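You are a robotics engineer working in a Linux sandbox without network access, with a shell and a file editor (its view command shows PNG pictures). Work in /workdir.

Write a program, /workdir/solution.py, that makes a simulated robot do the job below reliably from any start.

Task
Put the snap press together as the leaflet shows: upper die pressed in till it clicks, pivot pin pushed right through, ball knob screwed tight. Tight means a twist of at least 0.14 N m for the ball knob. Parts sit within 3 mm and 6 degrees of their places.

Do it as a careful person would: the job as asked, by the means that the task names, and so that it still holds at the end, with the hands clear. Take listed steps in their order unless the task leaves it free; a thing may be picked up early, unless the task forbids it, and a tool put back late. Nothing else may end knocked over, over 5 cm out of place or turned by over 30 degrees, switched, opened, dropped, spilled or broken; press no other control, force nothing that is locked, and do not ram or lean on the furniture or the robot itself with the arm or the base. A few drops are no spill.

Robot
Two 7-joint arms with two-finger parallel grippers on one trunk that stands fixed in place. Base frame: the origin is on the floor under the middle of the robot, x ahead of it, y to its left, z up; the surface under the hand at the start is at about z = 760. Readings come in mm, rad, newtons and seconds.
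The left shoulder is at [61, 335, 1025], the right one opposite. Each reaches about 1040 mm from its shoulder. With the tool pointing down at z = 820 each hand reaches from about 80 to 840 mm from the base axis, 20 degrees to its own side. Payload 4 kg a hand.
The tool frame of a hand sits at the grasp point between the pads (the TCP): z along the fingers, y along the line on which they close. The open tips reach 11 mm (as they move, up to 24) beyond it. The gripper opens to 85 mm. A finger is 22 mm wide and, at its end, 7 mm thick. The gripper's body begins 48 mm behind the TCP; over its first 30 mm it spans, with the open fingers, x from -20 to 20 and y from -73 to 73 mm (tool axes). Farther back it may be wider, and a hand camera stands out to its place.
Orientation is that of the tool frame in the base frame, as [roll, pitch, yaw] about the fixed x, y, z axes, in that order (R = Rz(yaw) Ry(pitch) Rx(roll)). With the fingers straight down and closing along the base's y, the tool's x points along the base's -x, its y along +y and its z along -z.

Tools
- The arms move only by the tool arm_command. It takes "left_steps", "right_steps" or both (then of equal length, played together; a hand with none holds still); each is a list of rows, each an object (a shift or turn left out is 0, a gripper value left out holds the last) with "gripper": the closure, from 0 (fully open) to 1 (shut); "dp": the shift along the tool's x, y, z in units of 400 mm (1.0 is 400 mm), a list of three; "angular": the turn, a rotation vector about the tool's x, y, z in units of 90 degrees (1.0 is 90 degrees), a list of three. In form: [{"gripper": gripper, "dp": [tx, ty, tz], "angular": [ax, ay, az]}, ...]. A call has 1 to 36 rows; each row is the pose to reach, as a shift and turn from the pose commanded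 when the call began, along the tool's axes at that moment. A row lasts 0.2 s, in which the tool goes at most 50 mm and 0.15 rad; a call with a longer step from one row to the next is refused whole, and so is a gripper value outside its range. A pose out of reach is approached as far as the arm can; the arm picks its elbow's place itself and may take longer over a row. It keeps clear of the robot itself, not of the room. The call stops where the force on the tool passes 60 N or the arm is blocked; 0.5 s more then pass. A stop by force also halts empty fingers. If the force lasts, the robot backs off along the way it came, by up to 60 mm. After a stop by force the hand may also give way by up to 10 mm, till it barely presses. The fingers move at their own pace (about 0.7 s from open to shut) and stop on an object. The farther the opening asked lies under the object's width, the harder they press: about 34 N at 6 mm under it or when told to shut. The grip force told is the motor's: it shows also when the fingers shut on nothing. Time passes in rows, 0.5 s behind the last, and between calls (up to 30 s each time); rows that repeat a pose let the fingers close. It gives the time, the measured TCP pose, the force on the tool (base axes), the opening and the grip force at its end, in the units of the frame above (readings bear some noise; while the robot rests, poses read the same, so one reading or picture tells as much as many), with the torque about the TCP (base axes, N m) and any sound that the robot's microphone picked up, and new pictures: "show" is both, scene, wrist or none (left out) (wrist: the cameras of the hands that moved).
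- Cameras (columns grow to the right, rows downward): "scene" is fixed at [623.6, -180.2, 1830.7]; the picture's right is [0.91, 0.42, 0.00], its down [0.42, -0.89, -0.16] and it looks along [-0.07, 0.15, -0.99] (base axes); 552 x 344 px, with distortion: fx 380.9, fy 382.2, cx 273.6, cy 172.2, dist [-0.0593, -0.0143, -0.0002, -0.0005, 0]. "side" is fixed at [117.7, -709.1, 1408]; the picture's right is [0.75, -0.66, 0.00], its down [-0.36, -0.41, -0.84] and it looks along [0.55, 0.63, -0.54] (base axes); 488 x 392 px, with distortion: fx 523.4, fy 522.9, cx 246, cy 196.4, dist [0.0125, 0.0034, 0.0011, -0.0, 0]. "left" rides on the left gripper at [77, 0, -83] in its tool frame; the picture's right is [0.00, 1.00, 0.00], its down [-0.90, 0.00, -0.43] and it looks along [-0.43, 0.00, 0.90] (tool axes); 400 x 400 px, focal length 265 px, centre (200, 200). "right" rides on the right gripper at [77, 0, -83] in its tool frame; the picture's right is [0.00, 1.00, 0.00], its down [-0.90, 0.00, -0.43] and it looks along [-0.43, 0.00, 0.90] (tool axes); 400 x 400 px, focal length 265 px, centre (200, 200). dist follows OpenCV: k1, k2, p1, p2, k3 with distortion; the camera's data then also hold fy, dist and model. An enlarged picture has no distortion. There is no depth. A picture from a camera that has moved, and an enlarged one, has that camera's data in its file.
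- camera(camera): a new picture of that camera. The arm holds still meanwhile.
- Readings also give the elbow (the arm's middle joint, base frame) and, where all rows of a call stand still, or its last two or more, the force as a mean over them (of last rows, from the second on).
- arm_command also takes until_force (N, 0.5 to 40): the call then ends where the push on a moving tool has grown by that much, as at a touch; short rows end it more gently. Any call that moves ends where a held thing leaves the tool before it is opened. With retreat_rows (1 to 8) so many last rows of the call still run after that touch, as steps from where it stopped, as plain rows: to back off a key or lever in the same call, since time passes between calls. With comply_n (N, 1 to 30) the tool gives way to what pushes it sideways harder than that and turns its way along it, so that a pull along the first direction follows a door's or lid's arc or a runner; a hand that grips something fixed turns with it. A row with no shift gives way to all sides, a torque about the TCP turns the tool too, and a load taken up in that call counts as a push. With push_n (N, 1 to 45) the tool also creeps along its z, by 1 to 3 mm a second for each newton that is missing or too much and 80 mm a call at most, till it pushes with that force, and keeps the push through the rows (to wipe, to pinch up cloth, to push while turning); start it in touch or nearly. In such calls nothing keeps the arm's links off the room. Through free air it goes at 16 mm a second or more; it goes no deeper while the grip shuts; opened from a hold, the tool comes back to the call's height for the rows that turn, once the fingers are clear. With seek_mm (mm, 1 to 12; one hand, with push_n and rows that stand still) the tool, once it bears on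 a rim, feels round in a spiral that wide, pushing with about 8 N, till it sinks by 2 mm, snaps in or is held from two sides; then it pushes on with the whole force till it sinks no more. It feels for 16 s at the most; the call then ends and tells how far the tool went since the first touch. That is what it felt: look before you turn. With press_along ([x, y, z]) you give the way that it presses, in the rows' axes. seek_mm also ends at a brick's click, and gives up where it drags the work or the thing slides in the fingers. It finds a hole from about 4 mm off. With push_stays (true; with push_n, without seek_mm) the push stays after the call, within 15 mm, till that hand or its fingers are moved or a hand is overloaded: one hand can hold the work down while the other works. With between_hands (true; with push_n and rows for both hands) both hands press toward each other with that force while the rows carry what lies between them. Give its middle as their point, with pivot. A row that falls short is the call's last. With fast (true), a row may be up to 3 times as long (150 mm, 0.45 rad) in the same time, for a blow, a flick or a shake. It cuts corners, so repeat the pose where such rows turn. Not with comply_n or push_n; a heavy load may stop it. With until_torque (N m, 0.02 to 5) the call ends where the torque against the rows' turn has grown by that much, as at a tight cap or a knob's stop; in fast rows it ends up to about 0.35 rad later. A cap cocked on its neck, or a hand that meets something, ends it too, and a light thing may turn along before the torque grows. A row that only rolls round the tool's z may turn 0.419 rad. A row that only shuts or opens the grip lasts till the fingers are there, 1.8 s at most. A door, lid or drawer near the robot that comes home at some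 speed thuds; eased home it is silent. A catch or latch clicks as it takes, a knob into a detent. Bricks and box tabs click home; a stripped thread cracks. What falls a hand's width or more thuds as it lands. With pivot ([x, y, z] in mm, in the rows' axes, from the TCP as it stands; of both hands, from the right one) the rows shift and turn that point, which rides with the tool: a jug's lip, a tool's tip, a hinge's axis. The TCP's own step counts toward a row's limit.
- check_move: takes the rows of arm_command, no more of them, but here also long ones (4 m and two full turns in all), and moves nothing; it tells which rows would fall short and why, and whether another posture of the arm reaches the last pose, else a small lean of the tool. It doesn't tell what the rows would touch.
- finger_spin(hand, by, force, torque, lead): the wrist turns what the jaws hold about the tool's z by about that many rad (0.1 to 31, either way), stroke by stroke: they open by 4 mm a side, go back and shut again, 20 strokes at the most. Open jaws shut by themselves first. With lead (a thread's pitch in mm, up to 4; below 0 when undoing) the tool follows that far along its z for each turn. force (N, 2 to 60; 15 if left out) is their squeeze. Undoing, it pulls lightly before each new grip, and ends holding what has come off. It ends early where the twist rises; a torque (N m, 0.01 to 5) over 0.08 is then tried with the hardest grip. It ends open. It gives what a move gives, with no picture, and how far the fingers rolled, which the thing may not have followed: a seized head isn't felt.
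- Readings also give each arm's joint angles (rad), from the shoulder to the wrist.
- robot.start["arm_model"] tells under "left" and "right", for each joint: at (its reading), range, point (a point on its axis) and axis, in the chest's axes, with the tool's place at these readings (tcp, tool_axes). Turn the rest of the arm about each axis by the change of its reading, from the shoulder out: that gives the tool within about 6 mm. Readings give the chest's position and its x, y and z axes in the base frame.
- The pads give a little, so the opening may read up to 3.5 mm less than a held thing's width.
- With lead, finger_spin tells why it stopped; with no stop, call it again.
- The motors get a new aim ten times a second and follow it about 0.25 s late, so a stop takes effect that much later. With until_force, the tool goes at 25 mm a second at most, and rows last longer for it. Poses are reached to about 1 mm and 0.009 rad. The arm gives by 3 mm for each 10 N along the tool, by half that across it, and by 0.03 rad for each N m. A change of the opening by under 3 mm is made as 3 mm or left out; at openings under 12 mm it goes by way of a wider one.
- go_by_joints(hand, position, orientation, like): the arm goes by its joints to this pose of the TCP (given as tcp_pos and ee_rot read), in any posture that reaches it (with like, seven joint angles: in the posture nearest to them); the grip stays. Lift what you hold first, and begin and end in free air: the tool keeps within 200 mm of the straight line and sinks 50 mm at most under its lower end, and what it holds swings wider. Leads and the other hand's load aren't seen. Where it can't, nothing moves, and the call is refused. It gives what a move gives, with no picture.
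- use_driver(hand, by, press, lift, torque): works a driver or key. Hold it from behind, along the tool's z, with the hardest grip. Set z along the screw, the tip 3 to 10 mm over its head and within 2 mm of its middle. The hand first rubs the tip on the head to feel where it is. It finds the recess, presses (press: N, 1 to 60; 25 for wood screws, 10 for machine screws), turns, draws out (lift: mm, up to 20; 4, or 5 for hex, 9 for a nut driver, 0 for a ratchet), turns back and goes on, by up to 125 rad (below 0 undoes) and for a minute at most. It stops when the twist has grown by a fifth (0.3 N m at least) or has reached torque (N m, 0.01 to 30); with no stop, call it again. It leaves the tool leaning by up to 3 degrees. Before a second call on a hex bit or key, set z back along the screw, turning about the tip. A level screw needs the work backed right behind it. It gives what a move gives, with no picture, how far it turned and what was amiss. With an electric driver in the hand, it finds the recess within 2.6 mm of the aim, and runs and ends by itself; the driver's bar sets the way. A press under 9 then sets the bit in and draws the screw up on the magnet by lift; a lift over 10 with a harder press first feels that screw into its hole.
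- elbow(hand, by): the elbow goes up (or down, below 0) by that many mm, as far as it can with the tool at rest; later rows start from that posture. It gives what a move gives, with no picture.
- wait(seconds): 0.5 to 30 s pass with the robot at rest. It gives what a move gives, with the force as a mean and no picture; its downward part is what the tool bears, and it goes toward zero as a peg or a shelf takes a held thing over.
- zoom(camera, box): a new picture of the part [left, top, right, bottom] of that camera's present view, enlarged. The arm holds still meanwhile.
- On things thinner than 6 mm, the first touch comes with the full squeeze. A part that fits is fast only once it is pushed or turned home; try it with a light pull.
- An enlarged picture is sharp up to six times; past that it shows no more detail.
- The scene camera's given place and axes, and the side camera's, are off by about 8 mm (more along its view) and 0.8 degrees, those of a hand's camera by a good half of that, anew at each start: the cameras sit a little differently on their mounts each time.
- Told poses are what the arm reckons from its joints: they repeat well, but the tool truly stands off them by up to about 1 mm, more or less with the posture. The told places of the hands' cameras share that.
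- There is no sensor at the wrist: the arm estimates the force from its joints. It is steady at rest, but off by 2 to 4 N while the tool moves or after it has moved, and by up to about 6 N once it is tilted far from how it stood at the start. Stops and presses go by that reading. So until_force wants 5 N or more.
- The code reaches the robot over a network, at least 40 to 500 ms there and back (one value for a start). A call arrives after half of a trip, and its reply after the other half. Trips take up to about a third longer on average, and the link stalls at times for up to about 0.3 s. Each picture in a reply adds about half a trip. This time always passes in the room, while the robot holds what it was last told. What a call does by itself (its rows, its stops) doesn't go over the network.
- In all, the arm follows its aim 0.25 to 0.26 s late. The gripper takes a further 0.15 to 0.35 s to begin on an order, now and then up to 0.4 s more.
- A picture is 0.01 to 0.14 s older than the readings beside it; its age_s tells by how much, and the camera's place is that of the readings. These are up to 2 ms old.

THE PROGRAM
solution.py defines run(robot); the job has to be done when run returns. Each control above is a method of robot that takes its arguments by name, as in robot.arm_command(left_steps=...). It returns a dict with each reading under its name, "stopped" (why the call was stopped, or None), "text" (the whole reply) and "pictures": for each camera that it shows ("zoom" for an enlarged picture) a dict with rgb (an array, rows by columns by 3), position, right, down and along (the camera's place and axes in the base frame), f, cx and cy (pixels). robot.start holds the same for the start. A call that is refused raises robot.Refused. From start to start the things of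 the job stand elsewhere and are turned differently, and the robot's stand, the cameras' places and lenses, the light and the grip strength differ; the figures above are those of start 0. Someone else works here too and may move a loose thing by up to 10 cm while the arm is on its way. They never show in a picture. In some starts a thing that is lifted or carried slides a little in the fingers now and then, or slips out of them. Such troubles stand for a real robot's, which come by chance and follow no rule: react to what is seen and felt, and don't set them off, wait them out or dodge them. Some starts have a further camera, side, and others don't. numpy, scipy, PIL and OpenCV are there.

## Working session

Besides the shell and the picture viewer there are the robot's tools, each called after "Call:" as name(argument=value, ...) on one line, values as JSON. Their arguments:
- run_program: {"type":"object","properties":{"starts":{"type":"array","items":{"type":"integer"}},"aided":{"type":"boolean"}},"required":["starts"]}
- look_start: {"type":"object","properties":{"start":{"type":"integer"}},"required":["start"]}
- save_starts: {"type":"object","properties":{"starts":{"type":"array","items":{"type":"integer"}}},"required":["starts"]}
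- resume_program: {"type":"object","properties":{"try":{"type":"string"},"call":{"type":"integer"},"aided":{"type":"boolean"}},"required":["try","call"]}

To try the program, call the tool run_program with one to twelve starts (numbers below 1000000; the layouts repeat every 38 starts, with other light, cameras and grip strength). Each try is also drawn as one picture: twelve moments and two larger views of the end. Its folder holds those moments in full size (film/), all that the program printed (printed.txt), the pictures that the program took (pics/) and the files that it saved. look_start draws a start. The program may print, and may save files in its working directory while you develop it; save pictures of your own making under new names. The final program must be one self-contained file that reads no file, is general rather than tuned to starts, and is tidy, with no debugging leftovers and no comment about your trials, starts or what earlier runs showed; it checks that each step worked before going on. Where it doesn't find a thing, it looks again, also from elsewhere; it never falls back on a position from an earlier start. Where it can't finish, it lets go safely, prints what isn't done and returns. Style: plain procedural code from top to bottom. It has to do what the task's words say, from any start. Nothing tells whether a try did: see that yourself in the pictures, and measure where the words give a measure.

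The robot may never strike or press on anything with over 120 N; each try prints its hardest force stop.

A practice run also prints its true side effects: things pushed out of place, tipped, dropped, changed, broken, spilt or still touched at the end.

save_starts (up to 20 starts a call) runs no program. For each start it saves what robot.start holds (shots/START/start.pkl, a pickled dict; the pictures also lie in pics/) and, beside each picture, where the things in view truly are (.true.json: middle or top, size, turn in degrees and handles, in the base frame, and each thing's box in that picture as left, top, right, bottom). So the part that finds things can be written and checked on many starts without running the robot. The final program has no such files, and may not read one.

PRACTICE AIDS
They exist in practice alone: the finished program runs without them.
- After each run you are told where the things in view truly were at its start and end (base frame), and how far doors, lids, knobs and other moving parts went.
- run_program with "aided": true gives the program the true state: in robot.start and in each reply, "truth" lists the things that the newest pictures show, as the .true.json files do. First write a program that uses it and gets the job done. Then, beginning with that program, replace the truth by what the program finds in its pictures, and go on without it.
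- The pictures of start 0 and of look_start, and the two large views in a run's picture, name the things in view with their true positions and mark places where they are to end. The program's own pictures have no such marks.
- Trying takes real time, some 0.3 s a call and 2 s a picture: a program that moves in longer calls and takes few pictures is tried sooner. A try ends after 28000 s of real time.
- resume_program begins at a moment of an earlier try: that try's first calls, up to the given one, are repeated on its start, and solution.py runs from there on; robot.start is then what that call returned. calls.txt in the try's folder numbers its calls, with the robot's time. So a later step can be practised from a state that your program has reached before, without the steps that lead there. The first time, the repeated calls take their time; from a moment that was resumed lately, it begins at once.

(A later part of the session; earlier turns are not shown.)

View /tmp/ends.png

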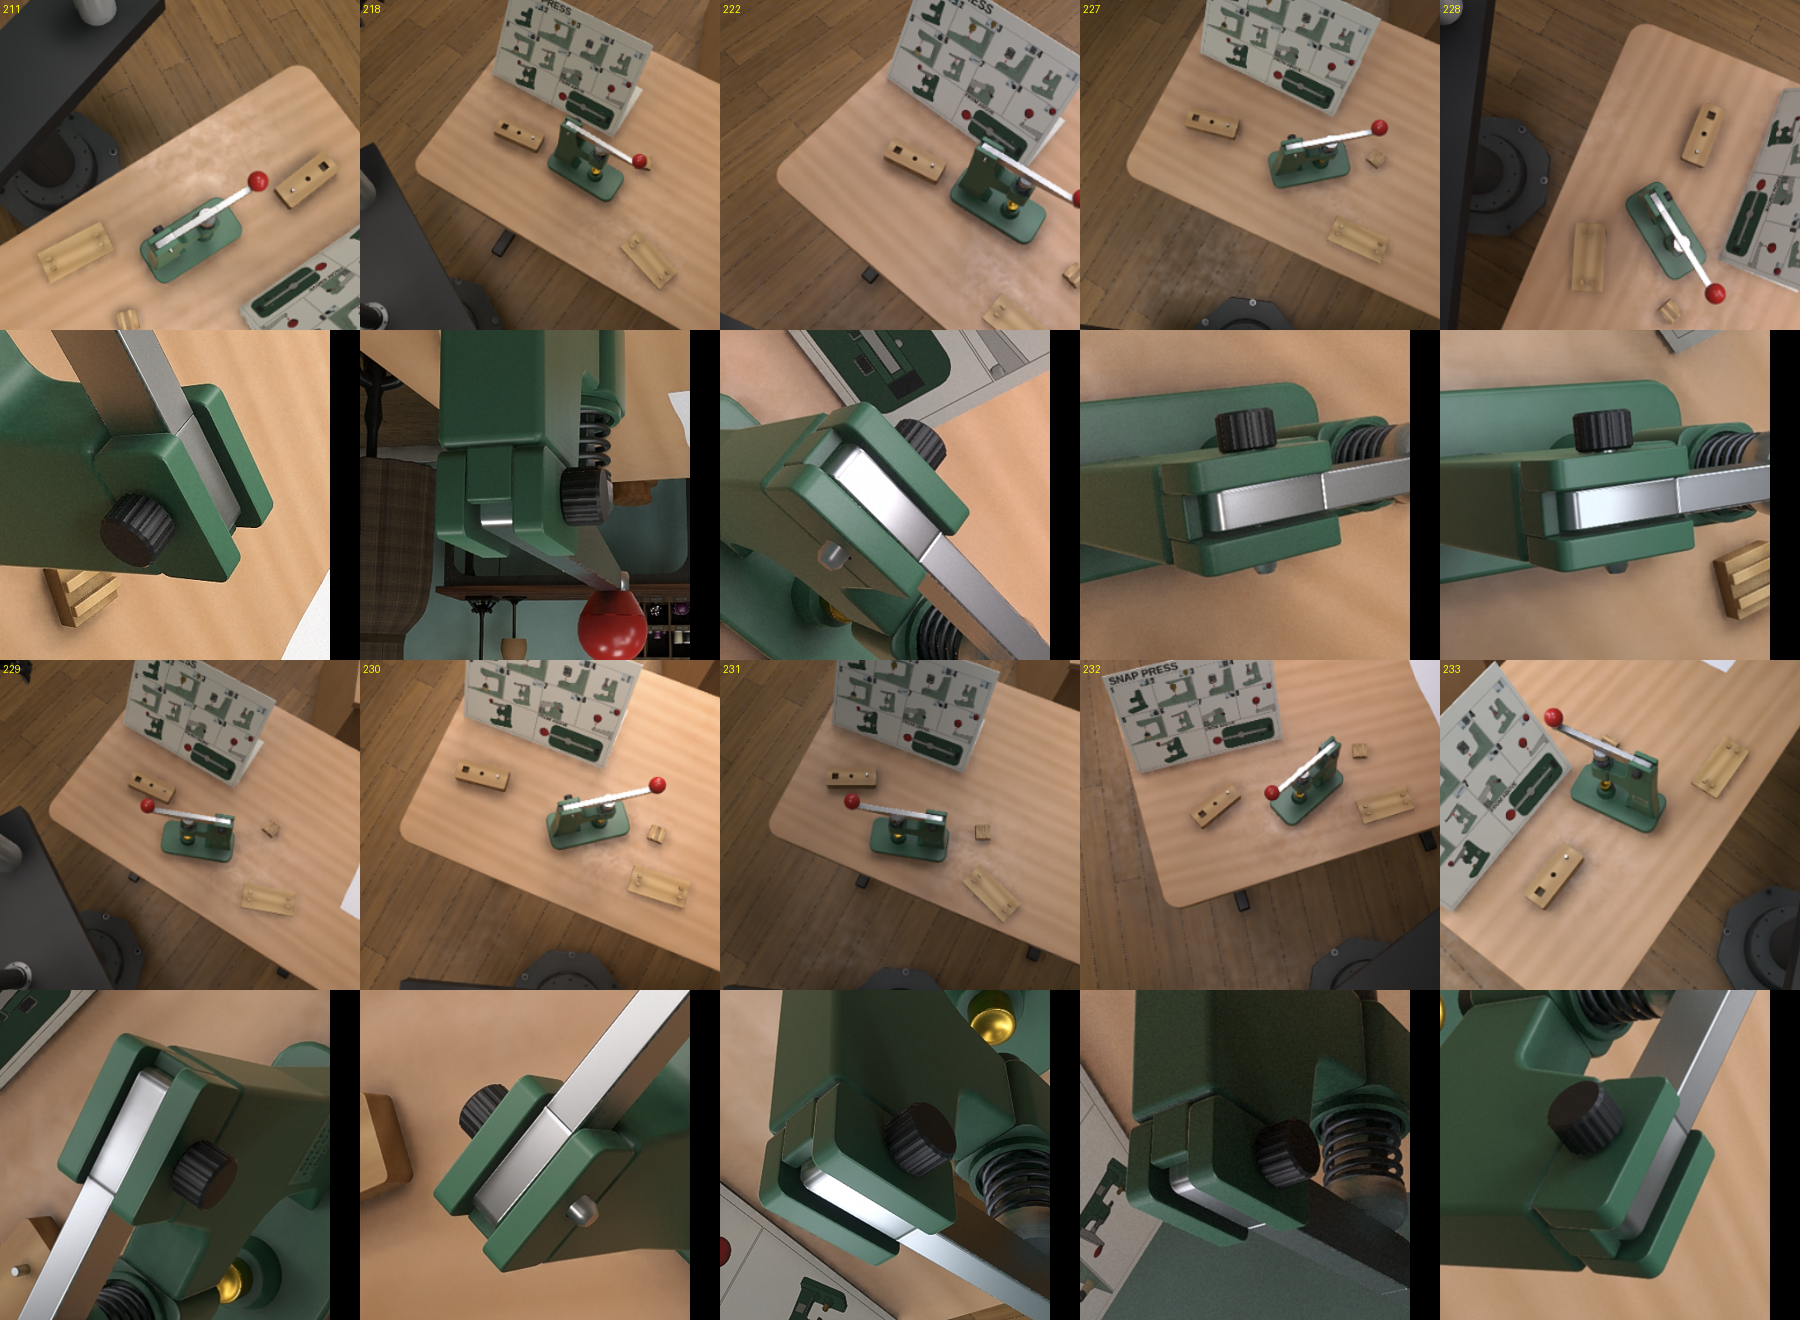

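```bash
cd /workdir; cmp solution.py runs/060_start233/solution.py && echo "same as tried"; sed -n 1,22p solution.py | cut -c1-170; grep -n -i -E "trial|debug|todo|earlier run|start [0-9]|layout|truth|pickle|open\(|time\.sleep" solution.py; cat runs/060_*/printed.txt | sort | uniq -c
```

```text
same as tried
"""Put the snap press together as its leaflet shows.

Poses are 4 x 4 matrices, lengths are in mm. Every thing is a few convex solids; the same
solids serve to find it in the pictures and to keep the arms clear of it.
"""
import functools
import itertools

import cv2
import numpy as np
from scipy.sparse.csgraph import dijkstra
from scipy.spatial import ConvexHull
from scipy.spatial.distance import cdist
from scipy.spatial.transform import Rotation

TABLE = 760.0
HANDS = ("left", "right")
OTHER = {"left": "right", "right": "left"}
SIDE = {"left": 1, "right": -1}

link = {}      # the robot and its newest readings
arms = {}      # hand -> its kinematic model
1153:    middle, layouts, found = middle_of(name, poses[0]), [], []
1161:        layouts.append(({**view, "robot": view["robot"][view["robot"][:, 3] > 20]}, pixel, step, near, moves, index))
1164:        for view, pixel, step, near, moves, index in layouts:
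     10 The press is put together.
      1 lower die: the lower die didn't go in
      2 lower die: the lower die slipped out of the fingers
      1 pin: the pin slipped out of the fingers
      1 spring: the fingers missed the spring
      1 straightening: the left arm found no way
      1 tightening: the left arm found no way
      5 upper die: the upper die slipped out of the fingers
```

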